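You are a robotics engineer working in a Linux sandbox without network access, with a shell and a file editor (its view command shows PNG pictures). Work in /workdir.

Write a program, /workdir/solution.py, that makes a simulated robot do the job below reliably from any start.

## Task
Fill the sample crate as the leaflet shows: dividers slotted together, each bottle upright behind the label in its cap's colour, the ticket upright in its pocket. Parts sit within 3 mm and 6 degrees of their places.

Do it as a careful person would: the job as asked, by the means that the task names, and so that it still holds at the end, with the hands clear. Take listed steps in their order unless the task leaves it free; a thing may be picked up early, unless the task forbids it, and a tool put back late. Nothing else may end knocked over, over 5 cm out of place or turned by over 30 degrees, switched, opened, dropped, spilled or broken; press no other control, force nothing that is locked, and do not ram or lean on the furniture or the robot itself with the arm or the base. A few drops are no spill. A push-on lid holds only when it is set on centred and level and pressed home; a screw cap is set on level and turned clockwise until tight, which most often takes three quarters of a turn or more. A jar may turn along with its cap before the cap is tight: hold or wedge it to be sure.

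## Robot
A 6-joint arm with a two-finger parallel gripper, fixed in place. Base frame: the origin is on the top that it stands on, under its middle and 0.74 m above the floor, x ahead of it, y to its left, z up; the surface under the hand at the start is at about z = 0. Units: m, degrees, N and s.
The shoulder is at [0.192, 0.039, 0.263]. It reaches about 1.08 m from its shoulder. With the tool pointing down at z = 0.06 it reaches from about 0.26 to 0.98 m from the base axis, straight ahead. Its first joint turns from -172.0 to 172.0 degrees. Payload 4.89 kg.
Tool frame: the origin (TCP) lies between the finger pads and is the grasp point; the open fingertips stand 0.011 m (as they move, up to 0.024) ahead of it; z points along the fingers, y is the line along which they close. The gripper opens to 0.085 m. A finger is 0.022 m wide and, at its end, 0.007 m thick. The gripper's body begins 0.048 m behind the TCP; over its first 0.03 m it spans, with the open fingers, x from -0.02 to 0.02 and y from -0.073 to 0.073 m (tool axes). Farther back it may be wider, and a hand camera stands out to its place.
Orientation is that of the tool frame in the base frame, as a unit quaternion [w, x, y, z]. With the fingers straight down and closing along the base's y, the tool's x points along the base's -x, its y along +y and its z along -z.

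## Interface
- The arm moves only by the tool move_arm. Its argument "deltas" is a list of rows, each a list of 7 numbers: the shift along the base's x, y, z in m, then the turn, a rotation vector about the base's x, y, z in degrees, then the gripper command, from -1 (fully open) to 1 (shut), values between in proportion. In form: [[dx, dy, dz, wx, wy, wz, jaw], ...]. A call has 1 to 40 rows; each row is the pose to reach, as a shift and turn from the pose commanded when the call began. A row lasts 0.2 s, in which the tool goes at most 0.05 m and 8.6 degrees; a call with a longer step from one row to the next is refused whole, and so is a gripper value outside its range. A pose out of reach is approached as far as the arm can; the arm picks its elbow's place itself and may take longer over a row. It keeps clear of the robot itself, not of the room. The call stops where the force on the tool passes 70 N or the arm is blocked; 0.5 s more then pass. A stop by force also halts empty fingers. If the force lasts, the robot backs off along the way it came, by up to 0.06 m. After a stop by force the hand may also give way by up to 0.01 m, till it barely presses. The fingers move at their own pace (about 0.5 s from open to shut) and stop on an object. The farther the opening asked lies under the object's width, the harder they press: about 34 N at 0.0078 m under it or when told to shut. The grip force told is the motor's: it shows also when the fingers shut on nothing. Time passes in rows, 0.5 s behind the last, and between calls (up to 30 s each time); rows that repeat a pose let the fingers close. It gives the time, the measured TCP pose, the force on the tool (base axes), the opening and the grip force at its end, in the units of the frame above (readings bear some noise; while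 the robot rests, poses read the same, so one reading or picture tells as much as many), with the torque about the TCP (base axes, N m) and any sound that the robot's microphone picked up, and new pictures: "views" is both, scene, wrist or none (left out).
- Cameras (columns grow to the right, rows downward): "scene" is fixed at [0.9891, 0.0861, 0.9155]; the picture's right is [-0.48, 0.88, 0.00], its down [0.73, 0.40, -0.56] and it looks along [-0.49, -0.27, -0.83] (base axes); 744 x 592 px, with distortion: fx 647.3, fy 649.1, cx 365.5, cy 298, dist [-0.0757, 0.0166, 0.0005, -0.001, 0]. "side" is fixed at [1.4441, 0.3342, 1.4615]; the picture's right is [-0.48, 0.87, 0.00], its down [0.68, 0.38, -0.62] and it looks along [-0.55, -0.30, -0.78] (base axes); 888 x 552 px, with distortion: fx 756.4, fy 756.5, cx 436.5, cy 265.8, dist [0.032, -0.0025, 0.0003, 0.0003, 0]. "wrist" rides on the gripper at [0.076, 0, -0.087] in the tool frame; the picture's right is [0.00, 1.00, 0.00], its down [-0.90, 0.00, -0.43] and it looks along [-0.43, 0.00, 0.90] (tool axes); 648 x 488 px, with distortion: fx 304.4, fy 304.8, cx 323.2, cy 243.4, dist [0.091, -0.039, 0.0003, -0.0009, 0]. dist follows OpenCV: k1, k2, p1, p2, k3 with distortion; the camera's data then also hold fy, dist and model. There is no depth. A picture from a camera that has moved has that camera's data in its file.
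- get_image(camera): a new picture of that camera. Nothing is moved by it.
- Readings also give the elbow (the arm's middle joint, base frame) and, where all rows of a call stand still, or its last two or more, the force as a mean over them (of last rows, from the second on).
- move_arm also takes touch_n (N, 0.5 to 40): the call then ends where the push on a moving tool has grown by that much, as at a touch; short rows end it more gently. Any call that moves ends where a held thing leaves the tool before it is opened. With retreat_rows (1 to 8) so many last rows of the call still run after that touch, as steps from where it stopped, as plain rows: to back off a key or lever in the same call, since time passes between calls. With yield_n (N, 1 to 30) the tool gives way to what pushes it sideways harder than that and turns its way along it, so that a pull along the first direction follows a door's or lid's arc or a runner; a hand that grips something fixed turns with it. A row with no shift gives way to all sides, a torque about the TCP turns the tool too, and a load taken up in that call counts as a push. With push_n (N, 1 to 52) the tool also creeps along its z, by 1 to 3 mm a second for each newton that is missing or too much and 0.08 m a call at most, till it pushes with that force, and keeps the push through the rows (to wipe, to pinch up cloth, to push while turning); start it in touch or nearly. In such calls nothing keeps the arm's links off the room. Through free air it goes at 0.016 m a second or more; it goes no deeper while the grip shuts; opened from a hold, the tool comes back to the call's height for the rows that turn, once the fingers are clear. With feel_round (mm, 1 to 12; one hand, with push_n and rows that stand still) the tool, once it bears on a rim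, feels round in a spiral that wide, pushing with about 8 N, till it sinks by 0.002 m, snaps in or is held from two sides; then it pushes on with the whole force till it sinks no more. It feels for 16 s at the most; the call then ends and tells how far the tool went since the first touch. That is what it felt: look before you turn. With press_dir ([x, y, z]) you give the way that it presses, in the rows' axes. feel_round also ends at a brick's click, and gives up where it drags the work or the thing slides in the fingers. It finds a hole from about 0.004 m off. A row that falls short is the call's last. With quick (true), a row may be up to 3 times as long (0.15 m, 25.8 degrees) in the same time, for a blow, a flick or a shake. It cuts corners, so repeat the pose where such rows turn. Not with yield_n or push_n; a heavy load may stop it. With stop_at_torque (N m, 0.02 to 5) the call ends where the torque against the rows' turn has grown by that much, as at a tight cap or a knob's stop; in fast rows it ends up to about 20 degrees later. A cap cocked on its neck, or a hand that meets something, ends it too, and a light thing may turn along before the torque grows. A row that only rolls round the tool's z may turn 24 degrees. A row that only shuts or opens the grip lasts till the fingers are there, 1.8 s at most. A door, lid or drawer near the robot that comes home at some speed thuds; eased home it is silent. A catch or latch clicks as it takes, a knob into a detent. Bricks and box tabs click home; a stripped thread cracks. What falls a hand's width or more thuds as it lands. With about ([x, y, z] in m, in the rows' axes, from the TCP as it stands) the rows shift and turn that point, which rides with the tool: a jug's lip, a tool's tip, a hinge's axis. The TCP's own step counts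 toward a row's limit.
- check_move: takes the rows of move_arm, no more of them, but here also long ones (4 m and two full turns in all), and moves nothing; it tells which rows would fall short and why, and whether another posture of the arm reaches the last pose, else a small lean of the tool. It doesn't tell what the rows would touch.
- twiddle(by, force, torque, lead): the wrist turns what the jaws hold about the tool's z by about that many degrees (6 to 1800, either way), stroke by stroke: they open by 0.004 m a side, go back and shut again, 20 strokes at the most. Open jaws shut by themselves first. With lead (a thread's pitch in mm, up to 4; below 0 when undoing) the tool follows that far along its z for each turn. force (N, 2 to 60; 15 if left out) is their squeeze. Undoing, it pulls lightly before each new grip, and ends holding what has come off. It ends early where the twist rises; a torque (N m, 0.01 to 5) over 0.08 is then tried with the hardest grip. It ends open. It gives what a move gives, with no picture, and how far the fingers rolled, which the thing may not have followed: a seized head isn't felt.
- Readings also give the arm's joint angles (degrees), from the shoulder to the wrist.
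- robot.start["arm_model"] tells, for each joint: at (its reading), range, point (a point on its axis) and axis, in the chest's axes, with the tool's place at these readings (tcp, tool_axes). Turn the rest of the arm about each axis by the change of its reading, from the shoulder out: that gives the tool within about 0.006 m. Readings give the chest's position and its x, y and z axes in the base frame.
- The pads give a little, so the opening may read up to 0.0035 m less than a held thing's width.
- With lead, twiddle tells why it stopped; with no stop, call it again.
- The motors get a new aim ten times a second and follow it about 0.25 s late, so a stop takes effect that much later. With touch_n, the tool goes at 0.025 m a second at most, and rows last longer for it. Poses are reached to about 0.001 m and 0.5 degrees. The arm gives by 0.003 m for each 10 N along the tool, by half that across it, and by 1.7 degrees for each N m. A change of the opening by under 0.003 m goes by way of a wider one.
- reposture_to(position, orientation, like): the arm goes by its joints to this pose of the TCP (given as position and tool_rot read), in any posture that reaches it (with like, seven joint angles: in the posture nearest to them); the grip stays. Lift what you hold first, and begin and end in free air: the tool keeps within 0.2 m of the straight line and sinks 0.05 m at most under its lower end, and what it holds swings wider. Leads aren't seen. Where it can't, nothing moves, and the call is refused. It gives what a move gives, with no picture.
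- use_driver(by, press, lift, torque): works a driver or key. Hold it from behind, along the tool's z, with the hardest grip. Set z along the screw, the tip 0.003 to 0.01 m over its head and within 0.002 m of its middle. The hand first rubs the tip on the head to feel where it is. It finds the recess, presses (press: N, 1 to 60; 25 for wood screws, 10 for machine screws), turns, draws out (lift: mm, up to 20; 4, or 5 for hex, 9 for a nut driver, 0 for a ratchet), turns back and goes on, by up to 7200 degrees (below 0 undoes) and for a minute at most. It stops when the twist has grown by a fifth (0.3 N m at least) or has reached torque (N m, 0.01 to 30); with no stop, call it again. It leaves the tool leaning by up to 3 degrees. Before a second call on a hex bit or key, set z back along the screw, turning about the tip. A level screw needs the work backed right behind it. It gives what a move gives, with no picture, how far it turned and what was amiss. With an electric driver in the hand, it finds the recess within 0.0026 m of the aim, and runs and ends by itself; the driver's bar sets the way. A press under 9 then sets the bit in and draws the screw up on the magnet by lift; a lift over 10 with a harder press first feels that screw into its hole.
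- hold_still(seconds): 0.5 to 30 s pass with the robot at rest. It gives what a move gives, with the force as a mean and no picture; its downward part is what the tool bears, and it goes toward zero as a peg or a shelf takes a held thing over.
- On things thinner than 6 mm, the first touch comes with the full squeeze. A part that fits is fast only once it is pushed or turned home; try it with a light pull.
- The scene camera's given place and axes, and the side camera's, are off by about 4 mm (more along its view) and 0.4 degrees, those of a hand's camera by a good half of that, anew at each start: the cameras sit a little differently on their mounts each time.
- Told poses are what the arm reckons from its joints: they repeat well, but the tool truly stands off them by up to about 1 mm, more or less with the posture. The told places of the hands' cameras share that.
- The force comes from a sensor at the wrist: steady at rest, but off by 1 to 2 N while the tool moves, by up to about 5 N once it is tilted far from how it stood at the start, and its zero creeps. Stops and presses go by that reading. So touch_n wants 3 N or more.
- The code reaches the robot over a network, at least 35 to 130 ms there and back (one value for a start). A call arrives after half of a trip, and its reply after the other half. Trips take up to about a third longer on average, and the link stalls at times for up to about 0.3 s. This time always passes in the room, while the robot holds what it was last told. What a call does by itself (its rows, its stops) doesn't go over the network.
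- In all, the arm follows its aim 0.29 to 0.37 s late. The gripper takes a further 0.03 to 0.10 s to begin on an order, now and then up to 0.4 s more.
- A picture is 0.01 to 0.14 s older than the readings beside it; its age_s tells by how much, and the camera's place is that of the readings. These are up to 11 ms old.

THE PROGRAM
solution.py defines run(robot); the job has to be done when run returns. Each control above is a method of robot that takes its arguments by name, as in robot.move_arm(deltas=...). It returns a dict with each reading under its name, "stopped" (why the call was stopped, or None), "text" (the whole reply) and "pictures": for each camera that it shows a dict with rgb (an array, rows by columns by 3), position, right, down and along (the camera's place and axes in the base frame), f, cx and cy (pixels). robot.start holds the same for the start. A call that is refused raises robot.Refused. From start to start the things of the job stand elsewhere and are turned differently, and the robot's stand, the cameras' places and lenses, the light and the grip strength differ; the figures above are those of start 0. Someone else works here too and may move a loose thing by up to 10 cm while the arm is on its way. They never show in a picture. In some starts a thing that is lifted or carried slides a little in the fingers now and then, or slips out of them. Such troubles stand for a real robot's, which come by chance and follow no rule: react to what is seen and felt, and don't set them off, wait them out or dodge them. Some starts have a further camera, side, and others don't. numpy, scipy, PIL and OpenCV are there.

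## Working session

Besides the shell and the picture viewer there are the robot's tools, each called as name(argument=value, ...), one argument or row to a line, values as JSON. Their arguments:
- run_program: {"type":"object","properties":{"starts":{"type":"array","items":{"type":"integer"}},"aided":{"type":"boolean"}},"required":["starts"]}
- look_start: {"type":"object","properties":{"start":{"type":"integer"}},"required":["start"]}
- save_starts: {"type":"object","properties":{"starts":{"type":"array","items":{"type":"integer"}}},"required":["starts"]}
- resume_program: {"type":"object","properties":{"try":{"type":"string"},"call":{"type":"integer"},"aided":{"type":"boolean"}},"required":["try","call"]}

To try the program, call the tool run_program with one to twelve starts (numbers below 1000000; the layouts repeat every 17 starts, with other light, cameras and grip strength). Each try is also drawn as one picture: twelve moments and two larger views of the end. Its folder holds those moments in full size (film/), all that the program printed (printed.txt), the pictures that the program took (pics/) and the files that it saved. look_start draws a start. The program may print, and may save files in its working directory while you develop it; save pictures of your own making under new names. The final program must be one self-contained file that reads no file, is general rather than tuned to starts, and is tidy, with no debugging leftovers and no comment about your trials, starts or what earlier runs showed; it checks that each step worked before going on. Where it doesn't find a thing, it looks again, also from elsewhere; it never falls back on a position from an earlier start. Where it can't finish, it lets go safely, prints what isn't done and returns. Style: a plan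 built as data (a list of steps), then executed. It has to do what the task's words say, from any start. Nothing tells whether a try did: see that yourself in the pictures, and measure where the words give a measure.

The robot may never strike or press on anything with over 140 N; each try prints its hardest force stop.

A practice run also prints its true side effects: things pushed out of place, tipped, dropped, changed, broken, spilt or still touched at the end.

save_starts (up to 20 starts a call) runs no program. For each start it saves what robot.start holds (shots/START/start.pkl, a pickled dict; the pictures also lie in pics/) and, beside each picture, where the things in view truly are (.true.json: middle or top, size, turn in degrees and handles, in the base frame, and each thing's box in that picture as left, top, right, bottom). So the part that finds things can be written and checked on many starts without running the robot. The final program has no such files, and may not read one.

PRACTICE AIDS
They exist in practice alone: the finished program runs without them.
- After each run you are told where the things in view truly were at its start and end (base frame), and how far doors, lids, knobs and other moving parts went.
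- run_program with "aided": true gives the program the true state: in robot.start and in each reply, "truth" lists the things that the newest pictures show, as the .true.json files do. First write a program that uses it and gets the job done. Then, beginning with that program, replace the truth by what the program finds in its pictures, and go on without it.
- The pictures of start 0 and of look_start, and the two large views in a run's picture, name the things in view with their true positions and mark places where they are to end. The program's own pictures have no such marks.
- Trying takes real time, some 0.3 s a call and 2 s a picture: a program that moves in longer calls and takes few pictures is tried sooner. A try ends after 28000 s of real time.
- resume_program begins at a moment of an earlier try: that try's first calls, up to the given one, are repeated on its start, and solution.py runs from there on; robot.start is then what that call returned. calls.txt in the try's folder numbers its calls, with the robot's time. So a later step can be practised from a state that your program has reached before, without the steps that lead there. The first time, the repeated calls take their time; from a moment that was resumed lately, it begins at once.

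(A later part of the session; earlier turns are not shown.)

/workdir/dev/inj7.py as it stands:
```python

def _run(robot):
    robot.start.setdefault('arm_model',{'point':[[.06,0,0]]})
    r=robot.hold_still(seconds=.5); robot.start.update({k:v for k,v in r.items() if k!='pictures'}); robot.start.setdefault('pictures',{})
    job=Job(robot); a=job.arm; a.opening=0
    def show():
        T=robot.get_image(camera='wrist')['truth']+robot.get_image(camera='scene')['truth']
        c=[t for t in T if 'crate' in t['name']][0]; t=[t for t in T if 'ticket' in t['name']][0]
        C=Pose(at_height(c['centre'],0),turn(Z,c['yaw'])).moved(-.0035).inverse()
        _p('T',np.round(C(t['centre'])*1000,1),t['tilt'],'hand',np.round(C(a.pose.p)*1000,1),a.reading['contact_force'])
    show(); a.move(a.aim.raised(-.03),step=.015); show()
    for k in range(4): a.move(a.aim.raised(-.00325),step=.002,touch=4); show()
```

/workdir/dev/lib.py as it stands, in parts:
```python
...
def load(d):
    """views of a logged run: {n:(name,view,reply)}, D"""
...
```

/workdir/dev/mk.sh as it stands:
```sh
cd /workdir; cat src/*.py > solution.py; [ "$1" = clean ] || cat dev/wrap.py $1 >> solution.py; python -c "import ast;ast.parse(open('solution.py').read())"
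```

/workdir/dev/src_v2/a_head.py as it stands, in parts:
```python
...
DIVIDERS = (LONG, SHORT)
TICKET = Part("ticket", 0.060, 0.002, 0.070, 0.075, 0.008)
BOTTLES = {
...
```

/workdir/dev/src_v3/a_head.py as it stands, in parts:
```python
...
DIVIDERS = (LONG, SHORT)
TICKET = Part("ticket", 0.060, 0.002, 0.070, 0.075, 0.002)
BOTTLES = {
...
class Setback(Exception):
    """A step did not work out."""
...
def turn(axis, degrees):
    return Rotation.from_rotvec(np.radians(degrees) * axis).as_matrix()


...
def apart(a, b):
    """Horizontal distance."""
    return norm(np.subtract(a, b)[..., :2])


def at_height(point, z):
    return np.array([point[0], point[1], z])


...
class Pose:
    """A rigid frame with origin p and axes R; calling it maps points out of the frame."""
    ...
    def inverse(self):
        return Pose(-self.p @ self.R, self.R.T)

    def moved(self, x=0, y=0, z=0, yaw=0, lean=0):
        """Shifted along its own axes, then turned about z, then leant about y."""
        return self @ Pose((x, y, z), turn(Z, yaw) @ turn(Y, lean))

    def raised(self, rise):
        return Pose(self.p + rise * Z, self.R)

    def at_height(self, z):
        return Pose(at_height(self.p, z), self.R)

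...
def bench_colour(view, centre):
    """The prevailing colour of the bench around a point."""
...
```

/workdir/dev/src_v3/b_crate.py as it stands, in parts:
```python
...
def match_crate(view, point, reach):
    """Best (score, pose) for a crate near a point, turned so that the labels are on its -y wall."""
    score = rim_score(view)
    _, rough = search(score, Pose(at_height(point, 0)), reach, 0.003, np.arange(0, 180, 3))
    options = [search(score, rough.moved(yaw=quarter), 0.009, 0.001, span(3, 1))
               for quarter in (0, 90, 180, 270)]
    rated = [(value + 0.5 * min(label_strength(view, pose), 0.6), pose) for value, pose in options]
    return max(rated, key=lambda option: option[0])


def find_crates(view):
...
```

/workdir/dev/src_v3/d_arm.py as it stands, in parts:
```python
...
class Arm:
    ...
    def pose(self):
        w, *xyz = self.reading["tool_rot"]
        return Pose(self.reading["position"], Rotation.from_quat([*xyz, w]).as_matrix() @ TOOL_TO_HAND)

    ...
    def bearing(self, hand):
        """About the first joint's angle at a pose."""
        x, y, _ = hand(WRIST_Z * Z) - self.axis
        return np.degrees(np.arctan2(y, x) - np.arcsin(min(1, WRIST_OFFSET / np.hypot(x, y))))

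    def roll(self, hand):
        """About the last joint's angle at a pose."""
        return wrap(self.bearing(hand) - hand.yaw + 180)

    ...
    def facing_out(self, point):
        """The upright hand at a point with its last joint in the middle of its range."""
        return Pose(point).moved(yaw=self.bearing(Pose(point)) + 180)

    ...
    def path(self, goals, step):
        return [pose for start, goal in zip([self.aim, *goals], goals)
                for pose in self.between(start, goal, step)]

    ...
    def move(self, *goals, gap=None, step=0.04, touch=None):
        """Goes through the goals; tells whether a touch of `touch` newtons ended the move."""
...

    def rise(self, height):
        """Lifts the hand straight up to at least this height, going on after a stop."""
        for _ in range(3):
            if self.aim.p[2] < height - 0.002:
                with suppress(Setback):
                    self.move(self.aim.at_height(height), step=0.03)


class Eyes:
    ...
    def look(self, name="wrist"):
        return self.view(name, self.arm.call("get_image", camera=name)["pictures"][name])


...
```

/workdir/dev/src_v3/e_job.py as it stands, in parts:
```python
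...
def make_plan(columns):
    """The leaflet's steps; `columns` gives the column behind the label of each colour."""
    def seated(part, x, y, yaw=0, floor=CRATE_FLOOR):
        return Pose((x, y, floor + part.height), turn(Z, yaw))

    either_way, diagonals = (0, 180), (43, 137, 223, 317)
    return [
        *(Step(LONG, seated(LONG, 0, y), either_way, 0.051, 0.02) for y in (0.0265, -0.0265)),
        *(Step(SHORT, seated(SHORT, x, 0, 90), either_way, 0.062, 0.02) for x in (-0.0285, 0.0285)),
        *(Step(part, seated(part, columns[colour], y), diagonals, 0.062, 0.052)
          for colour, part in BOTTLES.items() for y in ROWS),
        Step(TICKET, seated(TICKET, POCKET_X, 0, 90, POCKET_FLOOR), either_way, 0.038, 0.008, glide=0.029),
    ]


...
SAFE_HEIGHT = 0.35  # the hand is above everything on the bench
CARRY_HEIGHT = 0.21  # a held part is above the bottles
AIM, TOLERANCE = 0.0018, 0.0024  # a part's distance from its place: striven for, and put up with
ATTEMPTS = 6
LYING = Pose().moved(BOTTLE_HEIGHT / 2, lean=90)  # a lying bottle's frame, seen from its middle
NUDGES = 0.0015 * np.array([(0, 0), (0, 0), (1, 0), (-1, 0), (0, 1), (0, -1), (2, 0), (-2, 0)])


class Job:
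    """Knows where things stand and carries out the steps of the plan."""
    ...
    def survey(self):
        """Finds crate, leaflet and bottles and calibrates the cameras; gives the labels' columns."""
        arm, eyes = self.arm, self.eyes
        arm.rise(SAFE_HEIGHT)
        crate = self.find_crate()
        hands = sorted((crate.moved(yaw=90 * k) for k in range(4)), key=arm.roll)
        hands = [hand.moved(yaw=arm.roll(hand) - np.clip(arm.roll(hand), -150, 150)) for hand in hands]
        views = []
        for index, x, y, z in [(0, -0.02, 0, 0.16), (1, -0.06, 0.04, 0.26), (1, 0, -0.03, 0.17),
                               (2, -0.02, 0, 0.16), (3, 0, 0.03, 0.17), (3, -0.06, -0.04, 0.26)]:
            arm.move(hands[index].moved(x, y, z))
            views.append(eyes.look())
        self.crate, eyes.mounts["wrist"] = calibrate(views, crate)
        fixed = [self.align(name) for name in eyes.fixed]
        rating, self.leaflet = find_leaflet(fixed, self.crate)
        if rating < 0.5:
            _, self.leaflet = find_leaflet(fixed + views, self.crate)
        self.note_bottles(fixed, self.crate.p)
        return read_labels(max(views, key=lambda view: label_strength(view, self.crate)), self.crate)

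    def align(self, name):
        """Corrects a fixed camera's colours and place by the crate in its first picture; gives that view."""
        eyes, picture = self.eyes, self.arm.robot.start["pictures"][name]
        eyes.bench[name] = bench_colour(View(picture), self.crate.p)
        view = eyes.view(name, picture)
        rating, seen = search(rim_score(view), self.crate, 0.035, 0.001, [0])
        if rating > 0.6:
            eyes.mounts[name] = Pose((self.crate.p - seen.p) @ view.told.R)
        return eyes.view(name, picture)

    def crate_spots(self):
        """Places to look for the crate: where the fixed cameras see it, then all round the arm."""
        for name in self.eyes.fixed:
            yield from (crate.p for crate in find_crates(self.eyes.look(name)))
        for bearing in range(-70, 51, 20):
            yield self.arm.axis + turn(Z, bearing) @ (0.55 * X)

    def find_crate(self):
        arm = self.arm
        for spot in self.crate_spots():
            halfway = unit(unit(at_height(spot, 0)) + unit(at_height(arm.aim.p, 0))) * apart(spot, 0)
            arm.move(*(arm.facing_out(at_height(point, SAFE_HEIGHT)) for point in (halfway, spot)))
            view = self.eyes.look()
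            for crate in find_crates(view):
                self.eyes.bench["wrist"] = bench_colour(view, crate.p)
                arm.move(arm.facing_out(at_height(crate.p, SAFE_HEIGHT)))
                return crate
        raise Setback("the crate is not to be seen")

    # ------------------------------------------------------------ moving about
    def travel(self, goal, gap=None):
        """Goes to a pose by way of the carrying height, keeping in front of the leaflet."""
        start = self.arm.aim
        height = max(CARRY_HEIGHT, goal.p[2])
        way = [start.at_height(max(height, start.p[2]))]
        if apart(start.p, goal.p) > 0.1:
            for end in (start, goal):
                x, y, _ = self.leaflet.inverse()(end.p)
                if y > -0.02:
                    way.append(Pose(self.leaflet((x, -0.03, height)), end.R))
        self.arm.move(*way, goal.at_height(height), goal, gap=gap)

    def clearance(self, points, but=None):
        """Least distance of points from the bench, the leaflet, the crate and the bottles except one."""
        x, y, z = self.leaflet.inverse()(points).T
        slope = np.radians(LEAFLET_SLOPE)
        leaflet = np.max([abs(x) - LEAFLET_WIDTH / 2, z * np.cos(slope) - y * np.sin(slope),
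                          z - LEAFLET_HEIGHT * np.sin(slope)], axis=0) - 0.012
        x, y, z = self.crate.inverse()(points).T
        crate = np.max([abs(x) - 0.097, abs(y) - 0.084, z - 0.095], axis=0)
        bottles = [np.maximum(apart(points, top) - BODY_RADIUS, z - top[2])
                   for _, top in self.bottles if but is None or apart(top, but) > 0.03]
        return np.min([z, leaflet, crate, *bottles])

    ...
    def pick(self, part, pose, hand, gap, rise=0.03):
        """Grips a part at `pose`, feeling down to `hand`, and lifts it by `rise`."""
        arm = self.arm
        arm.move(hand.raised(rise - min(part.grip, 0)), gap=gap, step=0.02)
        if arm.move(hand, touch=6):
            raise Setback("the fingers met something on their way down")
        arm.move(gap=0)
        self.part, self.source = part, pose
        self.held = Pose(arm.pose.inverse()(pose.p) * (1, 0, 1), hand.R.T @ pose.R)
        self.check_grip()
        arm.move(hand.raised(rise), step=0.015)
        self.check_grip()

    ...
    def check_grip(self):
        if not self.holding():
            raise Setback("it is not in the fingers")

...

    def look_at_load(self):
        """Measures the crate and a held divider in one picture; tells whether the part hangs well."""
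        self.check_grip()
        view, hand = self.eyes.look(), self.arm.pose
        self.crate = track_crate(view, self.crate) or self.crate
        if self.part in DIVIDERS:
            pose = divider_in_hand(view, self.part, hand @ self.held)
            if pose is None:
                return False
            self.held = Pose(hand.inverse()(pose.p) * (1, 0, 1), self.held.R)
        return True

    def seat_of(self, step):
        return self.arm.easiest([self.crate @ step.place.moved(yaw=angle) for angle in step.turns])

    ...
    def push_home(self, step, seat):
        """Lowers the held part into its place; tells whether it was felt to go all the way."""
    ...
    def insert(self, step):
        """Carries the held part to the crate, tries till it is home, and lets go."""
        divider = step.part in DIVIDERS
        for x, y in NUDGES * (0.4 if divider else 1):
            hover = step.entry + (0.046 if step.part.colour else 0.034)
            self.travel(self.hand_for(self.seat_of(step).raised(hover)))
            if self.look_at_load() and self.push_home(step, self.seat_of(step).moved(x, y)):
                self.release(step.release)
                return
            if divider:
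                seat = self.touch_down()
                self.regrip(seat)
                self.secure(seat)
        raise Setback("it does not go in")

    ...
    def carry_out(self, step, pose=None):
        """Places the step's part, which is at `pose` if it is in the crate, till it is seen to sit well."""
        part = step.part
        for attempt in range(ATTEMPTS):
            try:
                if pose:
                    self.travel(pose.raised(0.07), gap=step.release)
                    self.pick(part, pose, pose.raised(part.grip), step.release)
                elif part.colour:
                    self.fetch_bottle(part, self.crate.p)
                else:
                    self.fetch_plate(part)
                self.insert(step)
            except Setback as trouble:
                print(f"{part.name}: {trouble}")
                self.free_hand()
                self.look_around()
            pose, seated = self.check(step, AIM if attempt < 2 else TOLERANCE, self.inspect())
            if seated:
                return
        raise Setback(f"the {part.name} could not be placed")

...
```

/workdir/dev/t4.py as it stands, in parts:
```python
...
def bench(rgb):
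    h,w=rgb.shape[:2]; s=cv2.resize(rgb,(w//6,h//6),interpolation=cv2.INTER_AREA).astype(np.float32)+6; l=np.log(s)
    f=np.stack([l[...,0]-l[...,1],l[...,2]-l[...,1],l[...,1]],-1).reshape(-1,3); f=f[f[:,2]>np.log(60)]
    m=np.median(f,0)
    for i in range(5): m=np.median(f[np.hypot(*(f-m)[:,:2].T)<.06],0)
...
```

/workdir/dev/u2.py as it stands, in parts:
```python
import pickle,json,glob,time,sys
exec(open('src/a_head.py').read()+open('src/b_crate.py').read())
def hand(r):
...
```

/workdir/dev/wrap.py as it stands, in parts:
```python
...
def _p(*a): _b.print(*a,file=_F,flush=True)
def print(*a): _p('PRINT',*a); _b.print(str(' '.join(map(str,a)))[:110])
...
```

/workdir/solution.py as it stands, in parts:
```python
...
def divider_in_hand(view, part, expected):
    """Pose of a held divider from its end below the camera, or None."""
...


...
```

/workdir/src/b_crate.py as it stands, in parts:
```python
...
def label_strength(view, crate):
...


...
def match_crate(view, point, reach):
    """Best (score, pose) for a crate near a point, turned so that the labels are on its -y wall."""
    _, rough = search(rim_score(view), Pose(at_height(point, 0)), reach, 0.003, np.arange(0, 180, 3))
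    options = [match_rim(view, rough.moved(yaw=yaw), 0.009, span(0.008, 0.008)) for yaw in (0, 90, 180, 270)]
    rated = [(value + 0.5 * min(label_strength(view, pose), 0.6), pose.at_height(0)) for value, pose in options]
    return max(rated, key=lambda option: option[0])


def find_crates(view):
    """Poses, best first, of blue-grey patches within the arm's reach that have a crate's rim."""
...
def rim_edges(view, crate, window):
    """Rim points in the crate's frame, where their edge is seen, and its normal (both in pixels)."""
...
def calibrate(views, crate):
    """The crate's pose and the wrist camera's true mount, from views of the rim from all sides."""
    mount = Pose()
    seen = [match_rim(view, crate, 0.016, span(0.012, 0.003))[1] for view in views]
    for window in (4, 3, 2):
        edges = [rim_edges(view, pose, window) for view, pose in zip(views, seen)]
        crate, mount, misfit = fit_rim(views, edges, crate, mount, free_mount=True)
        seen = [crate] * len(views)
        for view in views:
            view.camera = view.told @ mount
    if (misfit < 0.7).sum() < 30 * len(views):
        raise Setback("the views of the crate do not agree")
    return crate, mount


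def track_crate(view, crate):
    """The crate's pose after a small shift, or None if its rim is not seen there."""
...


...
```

resume_program(
  try="021_start118",
  call=291,
  aided=true,
)

```text
start 118: the program ran to its end; ended at 459 s after 3 calls; force stops 0; side effects: none; picture: runs/027_start118/film.png
truly, at the start (base frame, m): long divider middle [0.435, 0.024, 0.036], turned -45.0 degrees; short divider middle [0.378, -0.032, 0.036], turned -45.0 degrees; long divider middle [0.463, 0.053, 0.036], turned -45.0 degrees; short divider middle [0.406, -0.004, 0.037], turned -45.0 degrees; lot ticket middle [0.351, -0.059, 0.04], turned -45.0 degrees; white-capped bottle middle [0.777, -0.39, 0.044], turned 115.0 degrees; white-capped bottle middle [0.556, -0.421, 0.044], turned -53.0 degrees; white-capped bottle middle [0.952, -0.325, 0.044], turned -96.0 degrees; blue-capped bottle middle [0.716, -0.572, 0.044], turned 28.0 degrees; blue-capped bottle middle [0.773, -0.266, 0.044], turned -145.0 degrees; blue-capped bottle middle [0.683, -0.463, 0.044], turned 1.0 degrees; red-capped bottle middle [0.697, -0.327, 0.044], turned 53.0 degrees; red-capped bottle middle [0.823, -0.331, 0.044], turned -142.0 degrees; red-capped bottle middle [0.886, -0.389, 0.044], turned 151.0 degrees; sample crate middle [0.586, -0.197, 0.028], turned -45.0 degrees; leaflet middle [0.725, 0.034, 0.133], turned -41.0 degrees
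truly, at the end (base frame, m): long divider middle [0.602, -0.175, 0.036], turned -45.0 degrees; short divider middle [0.604, -0.213, 0.036], turned 45.0 degrees; long divider middle [0.565, -0.212, 0.036], turned -45.0 degrees; short divider middle [0.564, -0.173, 0.036], turned 45.0 degrees; lot ticket middle [0.644, -0.26, 0.064], turned 45.0 degrees; white-capped bottle middle [0.544, -0.152, 0.049], turned 68.0 degrees; white-capped bottle middle [0.581, -0.114, 0.049], turned -85.0 degrees; white-capped bottle middle [0.507, -0.191, 0.049], turned -99.0 degrees; blue-capped bottle middle [0.546, -0.231, 0.049], turned -4.0 degrees; blue-capped bottle middle [0.622, -0.155, 0.049], turned 168.0 degrees; blue-capped bottle middle [0.584, -0.192, 0.049], turned -31.0 degrees; red-capped bottle middle [0.661, -0.195, 0.049], turned 5.0 degrees; red-capped bottle middle [0.623, -0.233, 0.049], turned 171.0 degrees; red-capped bottle middle [0.587, -0.272, 0.049], turned 148.0 degrees; sample crate middle [0.586, -0.196, 0.028], turned -45.0 degrees; leaflet middle [0.725, 0.034, 0.133], turned -41.0 degrees
```

```bash
cd /workdir && for d in $(ls -d runs/* | tail -1); do echo $d; grep "^T \|Error" $d/log.txt; done; python - <<'E'
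import sys; sys.path.append('dev')
from lib import *
for d in sorted(glob.glob('runs/01[49]_*')):
    D=pickle.load(open(d+'/log.pkl','rb')); C=Pose(*D['crate']).inverse(); o=[]
    for n,k,r in [e for e in D['log'] if e[1]=='move_arm'][-7:-2]:
        t=[t for t in r.get('truth') or [] if 'ticket' in t['name']]
        if t and r['finger_gap']<.01 and r['position'][2]<.175 and t[0]['centre'][2]<.09: o.append(f"{np.round(C(t[0]['centre'])*1000)} t{t[0]['tilt']} g{r['finger_gap']*1000:.1f}")
    print(d[5:],*o)
E
```

```text
runs/027_start118
T gap 0.0081
T [89.8 -4.2 64. ] 47 hand [ 90.4   1.8 120.2] [0.3, -0.1, -0.1]
014_start28 [91.  0. 76.] t0 g1.5 [91.  0. 53.] t0 g8.1 [91.  0. 53.] t0 g8.1
014_start29 [91. -0. 76.] t0 g1.6 [89. -0. 53.] t2 g8.1 [89. -0. 53.] t2 g8.1
014_start30 [89. -0. 76.] t0 g1.5 [89. -0. 53.] t0 g8.0 [89. -0. 53.] t0 g8.0
014_start31 [90. -0. 76.] t0 g1.6 [90. -0. 53.] t0 g8.0 [90. -0. 53.] t0 g8.0
014_start32 [90.  0. 76.] t0 g1.6 [89.  0. 53.] t1 g8.0 [89.  0. 53.] t1 g8.0
014_start33 [90.  0. 76.] t0 g1.5 [92. -0. 53.] t2 g8.1 [92. -0. 53.] t2 g8.1
014_start34 [90.  1. 76.] t0 g1.6 [90.  1. 53.] t0 g8.2 [90.  1. 53.] t0 g8.2
014_start35 [90.  0. 76.] t0 g1.7 [90.  0. 53.] t1 g8.0 [90.  0. 53.] t1 g8.0
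014_start36
014_start37 [90.  0. 76.] t0 g1.5 [91.  0. 53.] t3 g7.9 [91.  0. 53.] t3 g7.9
019_start17 [91. -0. 82.] t0 g1.7 [91. -1. 53.] t1 g7.9 [91. -1. 53.] t1 g7.9
019_start24 [91.  0. 82.] t0 g1.6 [89.  2. 53.] t0 g8.1 [89.  2. 53.] t0 g8.1
019_start32 [90.  0. 82.] t0 g1.6 [90. -1. 53.] t0 g8.0 [90. -1. 53.] t0 g8.0
019_start36 [90.  0. 82.] t0 g1.5 [92.  0. 53.] t2 g8.0 [92.  0. 53.] t2 g8.0
019_start38 [90.  0. 82.] t0 g1.6 [89.  0. 53.] t1 g8.1 [89.  0. 53.] t1 g8.1
019_start39 [90.  0. 82.] t0 g1.6 [89.  0. 53.] t1 g8.1 [89.  0. 53.] t1 g8.1
019_start40 [89. -0. 82.] t0 g1.4 [90. -0. 53.] t0 g7.9 [90. -0. 53.] t0 g7.9
019_start6 [90.  1. 82.] t0 g1.6 [91. -0. 53.] t0 g8.0 [91. -0. 53.] t0 g8.0
```

resume_program(
  try="021_start118",
  call=290,
  aided=true,
)

```text
start 118: the program ran to its end; ended at 457 s after 3 calls; force stops 0; side effects: lot ticket is still touched; picture: runs/028_start118/film.png
truly, at the start (base frame, m): long divider middle [0.435, 0.024, 0.036], turned -45.0 degrees; short divider middle [0.378, -0.032, 0.036], turned -45.0 degrees; long divider middle [0.463, 0.053, 0.036], turned -45.0 degrees; short divider middle [0.406, -0.004, 0.037], turned -45.0 degrees; lot ticket middle [0.351, -0.059, 0.04], turned -45.0 degrees; white-capped bottle middle [0.777, -0.39, 0.044], turned 115.0 degrees; white-capped bottle middle [0.556, -0.421, 0.044], turned -53.0 degrees; white-capped bottle middle [0.952, -0.325, 0.044], turned -96.0 degrees; blue-capped bottle middle [0.716, -0.572, 0.044], turned 28.0 degrees; blue-capped bottle middle [0.773, -0.266, 0.044], turned -145.0 degrees; blue-capped bottle middle [0.683, -0.463, 0.044], turned 1.0 degrees; red-capped bottle middle [0.697, -0.327, 0.044],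 turned 53.0 degrees; red-capped bottle middle [0.823, -0.331, 0.044], turned -142.0 degrees; red-capped bottle middle [0.886, -0.389, 0.044], turned 151.0 degrees; sample crate middle [0.586, -0.197, 0.028], turned -45.0 degrees; leaflet middle [0.725, 0.034, 0.133], turned -41.0 degrees
truly, at the end (base frame, m): long divider middle [0.602, -0.175, 0.036], turned -45.0 degrees; short divider middle [0.604, -0.213, 0.036], turned 45.0 degrees; long divider middle [0.565, -0.212, 0.036], turned -45.0 degrees; short divider middle [0.564, -0.173, 0.036], turned 45.0 degrees; lot ticket middle [0.649, -0.256, 0.083], turned 45.0 degrees; white-capped bottle middle [0.544, -0.152, 0.049], turned 68.0 degrees; white-capped bottle middle [0.581, -0.114, 0.049], turned -85.0 degrees; white-capped bottle middle [0.507, -0.191, 0.049], turned -99.0 degrees; blue-capped bottle middle [0.546, -0.231, 0.049], turned -4.0 degrees; blue-capped bottle middle [0.622, -0.155, 0.049], turned 168.0 degrees; blue-capped bottle middle [0.584, -0.192, 0.049], turned -31.0 degrees; red-capped bottle middle [0.661, -0.195, 0.049], turned 5.0 degrees; red-capped bottle middle [0.623, -0.233, 0.049], turned 171.0 degrees; red-capped bottle middle [0.587, -0.272, 0.049], turned 148.0 degrees; sample crate middle [0.586, -0.196, 0.028], turned -45.0 degrees; leaflet middle [0.725, 0.034, 0.133], turned -41.0 degrees
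```

```bash
cd /workdir && for d in $(ls -d runs/* | tail -1); do echo $d; grep "^T \|Error" $d/log.txt; done; cat > dev/x9.py <<'E'
from lib import *
# shift of the crate estimate in the ticket's hover view against the overview before it
for d in sorted(glob.glob('runs/01[49]_*')):
    V,D=load(d); W=[n for n,(c,mk,r,l) in V.items() if c=='wrist']
    k=[i for i,n in enumerate(W) if .001<V[n][3]['finger_gap']<.0022]
    if not k: continue
    C=Pose(*D['crate']); o=[]
    for i in (k[-1]-2,k[-1],k[-1]+1):
        v=V[W[i]][1](); c=track_crate(v,C); e=rim_edges(v,c or C,2)
        o.append(f"{c and np.round(C.inverse()(c((.0903,0,0)))[:2]*1000-[90.3,0],1)} n{len(e[0])}")
    print(d[5:],*o)
E
python -W ignore dev/x9.py
```

```text
runs/028_start118
T gap 0.0017
T [90.5  2.1 83. ] 0 hand [ 90.4   1.8 120.2] [0.8, 0.1, 0.1]
014_start28 [ 0.4 -0.2] n44 [0.6 0.7] n49 [0.2 0.1] n43
014_start29 [0. 0.] n42 [ 0.2 -0.3] n45 [0. 0.] n42
014_start30 [ 0.2 -0.2] n42 [-0.2  0.1] n51 [-0.1 -0.2] n43
014_start31 [ 0.2 -0.2] n43 [-0.  0.] n51 [0.  0.1] n42
014_start32 [ 0.2 -0.2] n42 [-0.   0.2] n48 [0.  0.1] n42
014_start33 [-0.1 -0.1] n45 [ 0.1 -0.3] n48 [-0.1 -0.1] n44
014_start34 [0.  0.2] n43 [-0.1  0.6] n48 [-0.   0.1] n42
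014_start35 [0.2 0.1] n42 [0.2 0.2] n49 [-0.1 -0.1] n42
014_start37 [ 0.  -0.1] n44 [-0.3 -0.2] n53 [-0.1  0.2] n43
019_start17 [0. 0.] n42 [-0.2  0.1] n46 [-0.  -0.1] n41
019_start24 [0.1 0.4] n41 [0.  0.1] n52 [-0.   0.5] n43
019_start32 [0.1 0.1] n42 [0.2 0. ] n49 [0. 0.] n43
019_start36 [-0.1  0.3] n44 [-0.2  0.2] n44 [0. 0.] n44
019_start38 [-0.   0.2] n46 [ 0. -0.] n49 [-0. -0.] n46
019_start39 [-0.   0.5] n46 [-0.3  0.2] n51 [-0.  0.] n42
019_start40 [-0.  -0.2] n42 [-0.3  0.5] n48 [ 0.1 -0. ] n42
019_start6 [-0.   0.2] n44 [0.  0.2] n53 [0.2 0.6] n44
```

```bash
cd /workdir && python - <<'E'
s=open('dev/inj7.py').read()
s=s[:s.index("    show(); a.move")]+'''    top=a.aim.at_height(.125)
    for g in (0,.006,.009,.012,.015):
        a.move(gap=g); a.move(top,step=.015); t=a.move(top.at_height(.085),step=.002,touch=3); _p('T gap',a.gap,t,'tip',round(a.pose.p[2]-.024,4)); show()
'''
open('dev/inj9.py','w').write(s)
E
sh dev/mk.sh dev/inj9.py; cat > dev/x9.py <<'E'
from lib import *
for d in sorted(glob.glob('runs/019_*')):
    V,D=load(d); W=[n for n,(c,mk,r,l) in V.items() if c=='wrist']; C=Pose(*D['crate']); o=[]
    for i,n in enumerate(W):
        if .035<V[n][3]['finger_gap']<.045:
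            a=track_crate(V[W[i+1]][1](),C); b=a and track_crate(V[n][1](),a)
            o.append(str(np.round(a.inverse()(b.p)[:2]*1000,1)).replace(' ','',1) if b else '-')
    print(d[5:],*o)
E
python -W ignore dev/x9.py
```

```text
019_start17 [-0.2 0. ] [-0.3-0.7] [-0.1-1. ] [-0.1-0.5] [-0.1-0.1] [-0. -1.1] [-0.3-0.3] [-0.4-0.1] [-0.3-1.1]
019_start24 [-0.3-0.1] [-0. -0.1] [-0.3-0.8] [-0.2-0.1] [0.  -0.2] [-0.2 0. ] [0.  -0.6] [-0.1-0.3] [-0.5-0.4] [-0.3-1. ]
019_start32 [0.2 -0.4] [-0. -0.3] [-0.5-0.3] [0.1 -0.4] [0.10.1] [-0. -0.7] [-0.4-0.6] [-0.3-0.1] [-0.5-0.5]
019_start36 [-0.3 0.1] [-0.4-0.1] [0.  -0.7] [0.  -0.1] [0.30.1] [-0.1-0.6] [-0.3-0. ] [0. -0.] [-0.1-0.9]
019_start38 [0.2 -0. ] [0. -0.] [-0.1-0.4] [0.5 -0.7] [0.  -0.2] [-0.3-1.3] [-0.7-0.5] [-0.3-0.3] [-0.1-0.6]
019_start39 [-0.1-0.1] [0.20.1] [0.4 -0.7] [0.1 -0.2] [0.4 -0.2] [0.7 -0.6] [-0.5-0.1] [-0.3-0.3] [0.1 -1. ]
019_start40 [-0.4-0.5] [-0.1-0.1] [0.1 -0.3] [0.3 -0.2] [0.2 -0. ] [0.3 -0.5] [-0.4-0. ] [-0.1 0.2] [0.3 -0.4]
019_start6 [0.10.1] [0.2 -0.1] [0.2 -0.2] [0.40.2] [0.2 -0.2] [0.4 -0.2] [-0.5 0.1] [-0.2-0.1] [0.1 -0.8]
```

resume_program(
  try="021_start118",
  call=287,
  aided=true,
)

```text
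start 118: the program ran to its end; ended at 484 s after 26 calls; force stops 0; side effects: red retain is still touched; picture: runs/029_start118/film.png
truly, at the start (base frame, m): long divider middle [0.435, 0.024, 0.036], turned -45.0 degrees; short divider middle [0.378, -0.032, 0.036], turned -45.0 degrees; long divider middle [0.463, 0.053, 0.036], turned -45.0 degrees; short divider middle [0.406, -0.004, 0.037], turned -45.0 degrees; lot ticket middle [0.351, -0.059, 0.04], turned -45.0 degrees; white-capped bottle middle [0.777, -0.39, 0.044], turned 115.0 degrees; white-capped bottle middle [0.556, -0.421, 0.044], turned -53.0 degrees; white-capped bottle middle [0.952, -0.325, 0.044], turned -96.0 degrees; blue-capped bottle middle [0.716, -0.572, 0.044], turned 28.0 degrees; blue-capped bottle middle [0.773, -0.266, 0.044], turned -145.0 degrees; blue-capped bottle middle [0.683, -0.463, 0.044], turned 1.0 degrees; red-capped bottle middle [0.697, -0.327, 0.044], turned 53.0 degrees; red-capped bottle middle [0.823, -0.331, 0.044], turned -142.0 degrees; red-capped bottle middle [0.886, -0.389, 0.044], turned 151.0 degrees; sample crate middle [0.586, -0.197, 0.028], turned -45.0 degrees; leaflet middle [0.725, 0.034, 0.133], turned -41.0 degrees
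truly, at the end (base frame, m): long divider middle [0.602, -0.174, 0.036], turned -45.0 degrees; short divider middle [0.604, -0.213, 0.036], turned 45.0 degrees; long divider middle [0.564, -0.211, 0.036], turned -45.0 degrees; short divider middle [0.563, -0.172, 0.036], turned 45.0 degrees; lot ticket middle [0.648, -0.257, 0.053], turned 45.0 degrees; white-capped bottle middle [0.544, -0.153, 0.049], turned 68.0 degrees; white-capped bottle middle [0.581, -0.114, 0.049], turned -85.0 degrees; white-capped bottle middle [0.507, -0.191, 0.049], turned -99.0 degrees; blue-capped bottle middle [0.546, -0.231, 0.049], turned -4.0 degrees; blue-capped bottle middle [0.622, -0.155, 0.049], turned 168.0 degrees; blue-capped bottle middle [0.584, -0.192, 0.049], turned -31.0 degrees; red-capped bottle middle [0.662, -0.196, 0.049], turned 5.0 degrees; red-capped bottle middle [0.621, -0.23, 0.049], turned 169.0 degrees; red-capped bottle middle [0.587, -0.272, 0.049], turned 148.0 degrees; sample crate middle [0.586, -0.196, 0.028], turned -45.0 degrees; leaflet middle [0.725, 0.034, 0.133], turned -41.0 degrees
```

```bash
cd /workdir && for d in $(ls -d runs/* | tail -1); do echo $d; grep "^T \|Error" $d/log.txt; done
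```

```text
runs/029_start118
T gap 0.0017 True tip 0.066
T [90.5  0.7 53. ] 0 hand [90.3  0.7 90. ] [0.2, -0.4, 1.2]
T gap 0.0064 False tip 0.0613
T [90.5  0.7 53. ] 2 hand [90.3  0.9 85.3] [-0.2, 0.3, 0.4]
T gap 0.0093 False tip 0.0613
T [90.5  0.7 53. ] 2 hand [90.5  0.7 85.3] [0.9, -0.2, 0.8]
T gap 0.0119 True tip 0.0872
T [90.5  0.7 53. ] 2 hand [ 90.2   0.7 111.2] [0.3, 0.4, 0.6]
T gap 0.0151 True tip 0.0871
T [90.5  0.7 53. ] 2 hand [ 90.    0.7 111.1] [0.6, 0.6, 1.0]
```

```bash
cd /workdir && python - <<'E'
import sys; sys.path.append('dev')
from lib import *
D=pickle.load(open('runs/029_start118/log.pkl','rb')); C=Pose((.586,-.196,0),turn(Z,-45)).moved(-.0035).inverse()
for n,k,r in D['log']:
    if k=='move_arm': print(n,'gap',r['finger_gap'],'z',r['position'][2])
    elif 'wrist' in r['pictures']:
        for t in r.get('truth') or []:
            if 'red' in t['name'] and abs(C(t['centre'])[1])<.01: print('   ',np.round(C(t['centre'])*1000,1),t['tilt'])
E
```

```text
2 gap 0.0017 z 0.1622
3 gap 0.0017 z 0.1248
4 gap 0.0017 z 0.09
    [55.8  0.  49. ] 0
7 gap 0.0064 z 0.0899
8 gap 0.0067 z 0.125
9 gap 0.0064 z 0.0853
    [53.  0. 49.] 0
12 gap 0.0093 z 0.0853
13 gap 0.0093 z 0.1252
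14 gap 0.0093 z 0.0853
    [51.6  0.  49. ] 1
17 gap 0.0119 z 0.0859
18 gap 0.0119 z 0.1245
19 gap 0.0119 z 0.1112
    [53.  0. 49.] 0
22 gap 0.0151 z 0.1113
23 gap 0.0151 z 0.1248
24 gap 0.0151 z 0.1111
    [52.3  0.7 49. ] 0
```

```bash
cd /workdir && python - <<'E'
import sys; sys.path.append('dev'); from ed import ed
ed('a_head.py','0.070, 0.075, 0.002)','0.070, 0.075, 0.008)')
ed('b_crate.py','''    if (misfit < 0.7).sum() < 30 * len(views):''','''    if (misfit < 0.7).sum() < 60 * len(views):''',
'''    rated = [(value + 0.5 * min(label_strength(view, pose), 0.6), pose.at_height(0)) for value, pose in options]
    return max(rated, key=lambda option: option[0])
''','''    rated = [(value + 0.5 * min(label_strength(view, pose), 0.6), pose) for value, pose in options]
    value, pose = max(rated, key=lambda option: option[0])
    return value, pose.at_height(0)
''')
ed('d_arm.py','''    def rise(self, height):
''','''    def swing_to(self, point):
        """Turns the first joint alone till the arm lines up with a point, then brings the hand there."""
        goal, pivot = self.facing_out(point), Pose(self.axis)
        angles = np.linspace(0, self.bearing(goal) - self.bearing(self.aim), 6)
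        self.move(*(pivot.moved(yaw=angle) @ pivot.inverse() @ self.aim for angle in angles[1:]), goal)

    def rise(self, height):
''')
ed('e_job.py',
'either_way, 0.038, 0.008, glide=0.029)','either_way, 0.038, 0.006, glide=0.017)',
('''        arm, eyes = self.arm, self.eyes
        arm.rise(SAFE_HEIGHT)''','        rating, self.leaflet ='),
'''        views = self.measure_crate()
        fixed = [self.align(name) for name in self.eyes.fixed]
''',
'''    def align(self, name):
''','''    def measure_crate(self):
        """Measures the crate and the wrist camera's mount in views from all sides; gives those views."""
        arm, eyes = self.arm, self.eyes
        for rise in (0, 0.015, 0.03):
            crate, views = self.find_crate(), []
            hands = sorted((crate.moved(yaw=90 * k) for k in range(4)), key=arm.roll)
            hands = [hand.moved(yaw=arm.roll(hand) - np.clip(arm.roll(hand), -150, 150)) for hand in hands]
            with suppress(Setback):
                for side, x, y, z in SURVEY_POSES:
                    arm.move(hands[side].moved(x, y, z + rise))
                    views.append(eyes.look())
                self.crate, eyes.mounts["wrist"] = calibrate(views, crate)
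                return views
        raise Setback("the crate cannot be measured")

    def align(self, name):
''',
'''ATTEMPTS = 6
''','''ATTEMPTS = 6
SURVEY_POSES = [  # side of the crate that the hand faces, and its shift from the crate's middle
    (0, -0.02, 0, 0.16), (1, -0.06, 0.04, 0.26), (1, 0, -0.03, 0.17),
    (2, -0.02, 0, 0.16), (3, 0, 0.03, 0.17), (3, -0.06, -0.04, 0.26),
]
''',
('    def find_crate(self):','        raise Setback("the crate is not to be seen")'),
'''    def find_crate(self):
        arm = self.arm
        arm.rise(SAFE_HEIGHT)
        for spot in self.crate_spots():
            with suppress(Setback):
                arm.swing_to(at_height(spot, SAFE_HEIGHT))
                view = self.eyes.look()
                for crate in find_crates(view):
                    self.eyes.bench["wrist"] = bench_colour(view, crate.p)
                    arm.move(arm.facing_out(at_height(crate.p, SAFE_HEIGHT)))
                    return crate
''',
('''        start = self.arm.aim
        height = max(CARRY''','    def clearance('),
'''        start, finish = (pose.at_height(max(CARRY_HEIGHT, pose.p[2])) for pose in (self.arm.aim, goal))
        detour = []
        for end in (start, finish):
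            x, y, z = self.leaflet.inverse()(end.p)
            if y > -0.02 and apart(start.p, finish.p) > 0.1:
                detour.append(Pose(self.leaflet((x, -0.03, z)), end.R))
        self.arm.move(start, *detour, finish, goal, gap=gap)

''',
('    def look_at_load(self):','    def seat_of('),
'''    def look_at_load(self):
        """Measures the crate and the held divider in one picture; tells whether the divider was made out."""
        view, hand = self.eyes.look(), self.arm.pose
        self.crate = track_crate(view, self.crate) or self.crate
        pose = divider_in_hand(view, self.part, hand @ self.held)
        if pose:
            self.held = Pose(hand.inverse()(pose.p) * (1, 0, 1), self.held.R)
        return pose is not None

''',
'''            if self.look_at_load() and self.push_home(step, self.seat_of(step).moved(x, y)):
''','''            self.check_grip()
            if (not divider or self.look_at_load()) and self.push_home(step, self.seat_of(step).moved(x, y)):
''',
'''                    self.travel(pose.raised(0.07), gap=step.release)
                    self.pick(part, pose, pose.raised(part.grip), step.release)
''','''                    pose = pose.raised(step.glide)
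                    self.travel(pose.raised(0.07), gap=step.release)
                    self.pick(part, pose, pose.raised(part.grip), step.release)
''')
E
sh dev/mk.sh; python dev/lint.py | grep -v 'unused local'; cd /tmp/sm && python -c "exec(open('/workdir/solution.py').read())" && echo OK; cd /workdir; ls dev/*.py | tr '\n' ' '
```

```text
UNDEF top colour
long lines [] 1306
OK
dev/base.py dev/cam.py dev/dump.py dev/e1.py dev/e2.py dev/e3.py dev/ed.py dev/ends.py dev/ev.py dev/inj.py dev/inj2.py dev/inj3.py dev/inj4.py dev/inj5.py dev/inj6.py dev/inj7.py dev/inj8.py dev/inj9.py dev/lib.py dev/lint.py dev/m.py dev/mont.py dev/slides.py dev/t1.py dev/t2.py dev/t3.py dev/t4.py dev/t5.py dev/tl.py dev/tr.py dev/u1.py dev/u2.py dev/u3.py dev/u4.py dev/u5.py dev/w1.py dev/w2.py dev/w3.py dev/w4.py dev/w5.py dev/w6.py dev/w7.py dev/w8.py dev/w9.py dev/wrap.py dev/x1.py dev/x2.py dev/x3.py dev/x4.py dev/x5.py dev/x6.py dev/x7.py dev/x8.py dev/x9.py 
```

run_program(
  starts=[111,116,118,70419,388207],
  aided=true,
)

```text
start 111: the program ran to its end; ended at 495 s after 313 calls; force stops 0; side effects: none; picture: runs/030_start111/film.png
truly, at the start (base frame, m): long divider middle [0.325, -0.29, 0.036], turned -90.0 degrees; short divider middle [0.245, -0.29, 0.036], turned -90.0 degrees; long divider middle [0.365, -0.29, 0.036], turned -90.0 degrees; short divider middle [0.285, -0.29, 0.037], turned -90.0 degrees; lot ticket middle [0.206, -0.29, 0.04], turned -90.0 degrees; white-capped bottle middle [0.274, -0.825, 0.044], turned 70.0 degrees; white-capped bottle middle [0.118, -0.725, 0.044], turned -61.0 degrees; white-capped bottle middle [0.446, -0.904, 0.044], turned -117.0 degrees; blue-capped bottle middle [0.147, -0.896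, 0.044], turned -1.0 degrees; blue-capped bottle middle [0.362, -0.721, 0.044], turned 144.0 degrees; blue-capped bottle middle [0.176, -0.825, 0.044], turned -77.0 degrees; red-capped bottle middle [0.25, -0.714, 0.044], turned 47.0 degrees; red-capped bottle middle [0.369, -0.807, 0.044], turned -164.0 degrees; red-capped bottle middle [0.281, -0.919, 0.044], turned 114.0 degrees
truly, at the end (base frame, m): long divider middle [0.301, -0.551, 0.036], turned -90.0 degrees; short divider middle [0.274, -0.579, 0.036], turned 0.0 degrees; long divider middle [0.248, -0.55, 0.036], turned -90.0 degrees; short divider middle [0.274, -0.522, 0.036], turned 0.0 degrees; lot ticket middle [0.273, -0.641, 0.053], turned 0.0 degrees; white-capped bottle middle [0.275, -0.494, 0.049], turned 23.0 degrees; white-capped bottle middle [0.327, -0.495, 0.049], turned -93.0 degrees; white-capped bottle middle [0.221, -0.493, 0.049], turned -119.0 degrees; blue-capped bottle middle [0.22, -0.551, 0.049], turned -19.0 degrees; blue-capped bottle middle [0.327, -0.55, 0.049], turned 168.0 degrees; blue-capped bottle middle [0.275, -0.552, 0.049], turned -125.0 degrees; red-capped bottle middle [0.328, -0.608, 0.049], turned 1.0 degrees; red-capped bottle middle [0.274, -0.606, 0.049], turned 149.0 degrees; red-capped bottle middle [0.221, -0.607, 0.049], turned 112.0 degrees; sample crate middle [0.274, -0.553, 0.028], turned -90.0 degrees; leaflet middle [0.548, -0.607, 0.133], turned -93.0 degrees

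start 116: the program ran to its end; ended at 510 s after 309 calls; force stops 0; side effects: none; picture: runs/030_start116/film.png
truly, at the start (base frame, m): long divider middle [0.86, -0.325, 0.036], turned -180.0 degrees; short divider middle [0.86, -0.245, 0.036], turned -180.0 degrees; long divider middle [0.86, -0.365, 0.036], turned -180.0 degrees; short divider middle [0.86, -0.285, 0.037], turned 180.0 degrees; lot ticket middle [0.86, -0.206, 0.04], turned -180.0 degrees; white-capped bottle middle [0.325, -0.274, 0.044], turned -20.0 degrees; white-capped bottle middle [0.445, -0.093, 0.044], turned 180.0 degrees; white-capped bottle middle [0.243, -0.408, 0.044], turned 166.0 degrees; blue-capped bottle middle [0.239, -0.185, 0.044], turned -135.0 degrees; blue-capped bottle middle [0.423, -0.39, 0.044], turned 46.0 degrees; blue-capped bottle middle [0.379, -0.193, 0.044], turned -123.0 degrees; red-capped bottle middle [0.417, -0.29, 0.044], turned -64.0 degrees; red-capped bottle middle [0.339, -0.395, 0.044], turned 94.0 degrees; red-capped bottle middle [0.214, -0.295, 0.044], turned -5.0 degrees
truly, at the end (base frame, m): long divider middle [0.6, -0.301, 0.036], turned -180.0 degrees; short divider middle [0.571, -0.275, 0.036], turned 90.0 degrees; long divider middle [0.6, -0.248, 0.036], turned -180.0 degrees; short divider middle [0.628, -0.275, 0.036], turned 90.0 degrees; lot ticket middle [0.509, -0.275, 0.053], turned 90.0 degrees; white-capped bottle middle [0.657, -0.275, 0.049], turned 57.0 degrees; white-capped bottle middle [0.657, -0.328, 0.049], turned 76.0 degrees; white-capped bottle middle [0.657, -0.222, 0.049], turned -102.0 degrees; blue-capped bottle middle [0.6, -0.221, 0.049], turned 2.0 degrees; blue-capped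 bottle middle [0.599, -0.328, 0.049], turned 108.0 degrees; blue-capped bottle middle [0.6, -0.275, 0.049], turned -61.0 degrees; red-capped bottle middle [0.543, -0.327, 0.049], turned -2.0 degrees; red-capped bottle middle [0.543, -0.275, 0.049], turned 170.0 degrees; red-capped bottle middle [0.542, -0.222, 0.049], turned 87.0 degrees; sample crate middle [0.596, -0.274, 0.028], turned -180.0 degrees; leaflet middle [0.678, -0.553, 0.133], turned 178.0 degrees

start 118: the program ran to its end; ended at 503 s after 307 calls; force stops 0; side effects: none; picture: runs/030_start118/film.png
truly, at the start (base frame, m): long divider middle [0.435, 0.024, 0.036], turned -45.0 degrees; short divider middle [0.378, -0.032, 0.036], turned -45.0 degrees; long divider middle [0.463, 0.053, 0.036], turned -45.0 degrees; short divider middle [0.406, -0.004, 0.037], turned -45.0 degrees; lot ticket middle [0.351, -0.059, 0.04], turned -45.0 degrees; white-capped bottle middle [0.777, -0.39, 0.044], turned 115.0 degrees; white-capped bottle middle [0.556, -0.421, 0.044], turned -53.0 degrees; white-capped bottle middle [0.952, -0.325, 0.044], turned -96.0 degrees; blue-capped bottle middle [0.716, -0.572, 0.044], turned 28.0 degrees; blue-capped bottle middle [0.773, -0.266, 0.044], turned -145.0 degrees; blue-capped bottle middle [0.683, -0.463, 0.044], turned 1.0 degrees; red-capped bottle middle [0.697, -0.327, 0.044], turned 53.0 degrees; red-capped bottle middle [0.823, -0.331, 0.044], turned -142.0 degrees; red-capped bottle middle [0.886, -0.389, 0.044], turned 151.0 degrees; sample crate middle [0.586, -0.197, 0.028], turned -45.0 degrees; leaflet middle [0.725, 0.034, 0.133], turned -41.0 degrees
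truly, at the end (base frame, m): long divider middle [0.602, -0.175, 0.036], turned -45.0 degrees; short divider middle [0.603, -0.213, 0.036], turned 45.0 degrees; long divider middle [0.565, -0.212, 0.036], turned -45.0 degrees; short divider middle [0.563, -0.173, 0.036], turned 45.0 degrees; lot ticket middle [0.649, -0.257, 0.053], turned 45.0 degrees; white-capped bottle middle [0.543, -0.152, 0.049], turned 68.0 degrees; white-capped bottle middle [0.58, -0.115, 0.049], turned -85.0 degrees; white-capped bottle middle [0.507, -0.19, 0.049], turned -99.0 degrees; blue-capped bottle middle [0.547, -0.23, 0.049], turned -4.0 degrees; blue-capped bottle middle [0.622, -0.155, 0.049], turned 168.0 degrees; blue-capped bottle middle [0.585, -0.192, 0.049], turned -31.0 degrees; red-capped bottle middle [0.661, -0.195, 0.049], turned 6.0 degrees; red-capped bottle middle [0.625, -0.232, 0.049], turned 171.0 degrees; red-capped bottle middle [0.587, -0.271, 0.049], turned 149.0 degrees; sample crate middle [0.586, -0.196, 0.028], turned -45.0 degrees; leaflet middle [0.725, 0.034, 0.133], turned -41.0 degrees

start 70419: the program ran to its end; ended at 512 s after 319 calls; force stops 0; side effects: none; picture: runs/030_start70419/film.png
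truly, at the start (base frame, m): long divider middle [0.86, -0.275, 0.036], turned -180.0 degrees; short divider middle [0.86, -0.195, 0.036], turned -180.0 degrees; long divider middle [0.86, -0.315, 0.036], turned -180.0 degrees; short divider middle [0.86, -0.235, 0.037], turned 180.0 degrees; lot ticket middle [0.86, -0.156, 0.04], turned -180.0 degrees; white-capped bottle middle [0.325, -0.224, 0.044], turned -20.0 degrees; white-capped bottle middle [0.51, -0.013, 0.044], turned 145.0 degrees; white-capped bottle middle [0.225, -0.389, 0.044], turned 120.0 degrees; blue-capped bottle middle [0.322, -0.034, 0.044], turned -81.0 degrees; blue-capped bottle middle [0.434, -0.301, 0.044], turned 62.0 degrees; blue-capped bottle middle [0.411, -0.096, 0.044], turned -129.0 degrees; red-capped bottle middle [0.412, -0.181, 0.044], turned -67.0 degrees; red-capped bottle middle [0.271, -0.311, 0.044], turned 80.0 degrees; red-capped bottle middle [0.308, -0.118, 0.044], turned 34.0 degrees
truly, at the end (base frame, m): long divider middle [0.599, -0.251, 0.036], turned 180.0 degrees; short divider middle [0.571, -0.224, 0.036], turned 90.0 degrees; long divider middle [0.6, -0.198, 0.036], turned 180.0 degrees; short divider middle [0.628, -0.225, 0.036], turned 90.0 degrees; lot ticket middle [0.509, -0.225, 0.053], turned 90.0 degrees; white-capped bottle middle [0.656, -0.226, 0.049], turned 57.0 degrees; white-capped bottle middle [0.655, -0.279, 0.049], turned 177.0 degrees; white-capped bottle middle [0.656, -0.173, 0.049], turned -133.0 degrees; blue-capped bottle middle [0.6, -0.172, 0.049], turned -65.0 degrees; blue-capped bottle middle [0.598, -0.278, 0.049], turned 124.0 degrees; blue-capped bottle middle [0.598, -0.225, 0.049], turned -82.0 degrees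; red-capped bottle middle [0.541, -0.278, 0.049], turned -5.0 degrees; red-capped bottle middle [0.541, -0.172, 0.049], turned 171.0 degrees; red-capped bottle middle [0.543, -0.225, 0.049], turned 81.0 degrees; sample crate middle [0.596, -0.224, 0.028], turned 180.0 degrees; leaflet middle [0.516, -0.48, 0.133], turned 174.0 degrees

start 388207: the program ran to its end; ended at 489 s after 305 calls; force stops 0; side effects: none; picture: runs/030_start388207/film.png
truly, at the start (base frame, m): long divider middle [0.325, -0.29, 0.036], turned -90.0 degrees; short divider middle [0.245, -0.29, 0.036], turned -90.0 degrees; long divider middle [0.365, -0.29, 0.036], turned -90.0 degrees; short divider middle [0.285, -0.29, 0.037], turned -90.0 degrees; lot ticket middle [0.206, -0.29, 0.04], turned -90.0 degrees; white-capped bottle middle [0.274, -0.825, 0.044], turned 70.0 degrees; white-capped bottle middle [0.129, -0.704, 0.044], turned -69.0 degrees; white-capped bottle middle [0.439, -0.857, 0.044], turned -138.0 degrees; blue-capped bottle middle [0.166, -0.941, 0.044], turned -32.0 degrees; blue-capped bottle middle [0.436, -0.725, 0.044], turned 173.0 degrees; blue-capped bottle middle [0.103, -0.83, 0.044], turned -45.0 degrees; red-capped bottle middle [0.213, -0.7, 0.044], turned 4.0 degrees; red-capped bottle middle [0.295, -0.744, 0.044], turned 176.0 degrees; red-capped bottle middle [0.31, -0.913, 0.044], turned 85.0 degrees; sample crate middle [0.275, -0.553, 0.028], turned -90.0 degrees
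truly, at the end (base frame, m): long divider middle [0.3, -0.55, 0.036], turned -90.0 degrees; short divider middle [0.274, -0.578, 0.036], turned 0.0 degrees; long divider middle [0.247, -0.549, 0.036], turned -90.0 degrees; short divider middle [0.274, -0.521, 0.036], turned 0.0 degrees; lot ticket middle [0.274, -0.64, 0.053], turned 0.0 degrees; white-capped bottle middle [0.275, -0.493, 0.049], turned 22.0 degrees; white-capped bottle middle [0.327, -0.493, 0.049], turned -101.0 degrees; white-capped bottle middle [0.222, -0.492, 0.049], turned -156.0 degrees; blue-capped bottle middle [0.22, -0.55, 0.049], turned -20.0 degrees; blue-capped bottle middle [0.327, -0.55, 0.049], turned 111.0 degrees; blue-capped bottle middle [0.275, -0.55, 0.049], turned -77.0 degrees; red-capped bottle middle [0.327, -0.607, 0.049], turned -14.0 degrees; red-capped bottle middle [0.274, -0.606, 0.049], turned 130.0 degrees; red-capped bottle middle [0.221, -0.606, 0.049], turned 83.0 degrees; sample crate middle [0.274, -0.552, 0.028], turned -90.0 degrees; leaflet middle [0.529, -0.44, 0.133], turned -94.0 degrees
```

```bash
cd /workdir && n=$(ls runs | tail -1 | cut -c1-3); echo $n; python -W ignore dev/ev.py $n | cut -c1-220
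```

```text
030
111 div 1.6/0 bot 2.7/0 tic 1.6/0 | seen 0.6 2.0 -0.9 | t 495.3 SET_D=3 LOOK_=1 slide#68 short div [ 1.  2. -0.] tilt0 slide#88 short div [ 2.  1. -4.] tilt0 slide#303 lot ticke [ 2.  1. -1.] tilt0
116 div 1.0/1 bot 1.1/0 tic 1.0/0 | seen 0.4 4.4 -1.4 | t 509.9 SET_D=1 LOOK_=2 PUSH_=15 slide#209 blue-capp [ 1. -0. -6.] tilt1
118 div 1.0/0 bot 2.2/0 tic 1.7/1 | seen 0.4 2.6 -0.8 | t 503.1 SET_D=2 PUSH_=16 False=1
70419 div 1.0/0 bot 2.5/0 tic 1.0/0 | seen 0.6 4.6 -0.8 | t 512.0 SET_D=2 PUSH_=16
388207 div 1.6/0 bot 1.8/0 tic 1.2/0 | seen 0.4 1.0 -1.5 | t 489.1 SET_D=3 slide#68 short div [ 0.  0. -4.] tilt0
```

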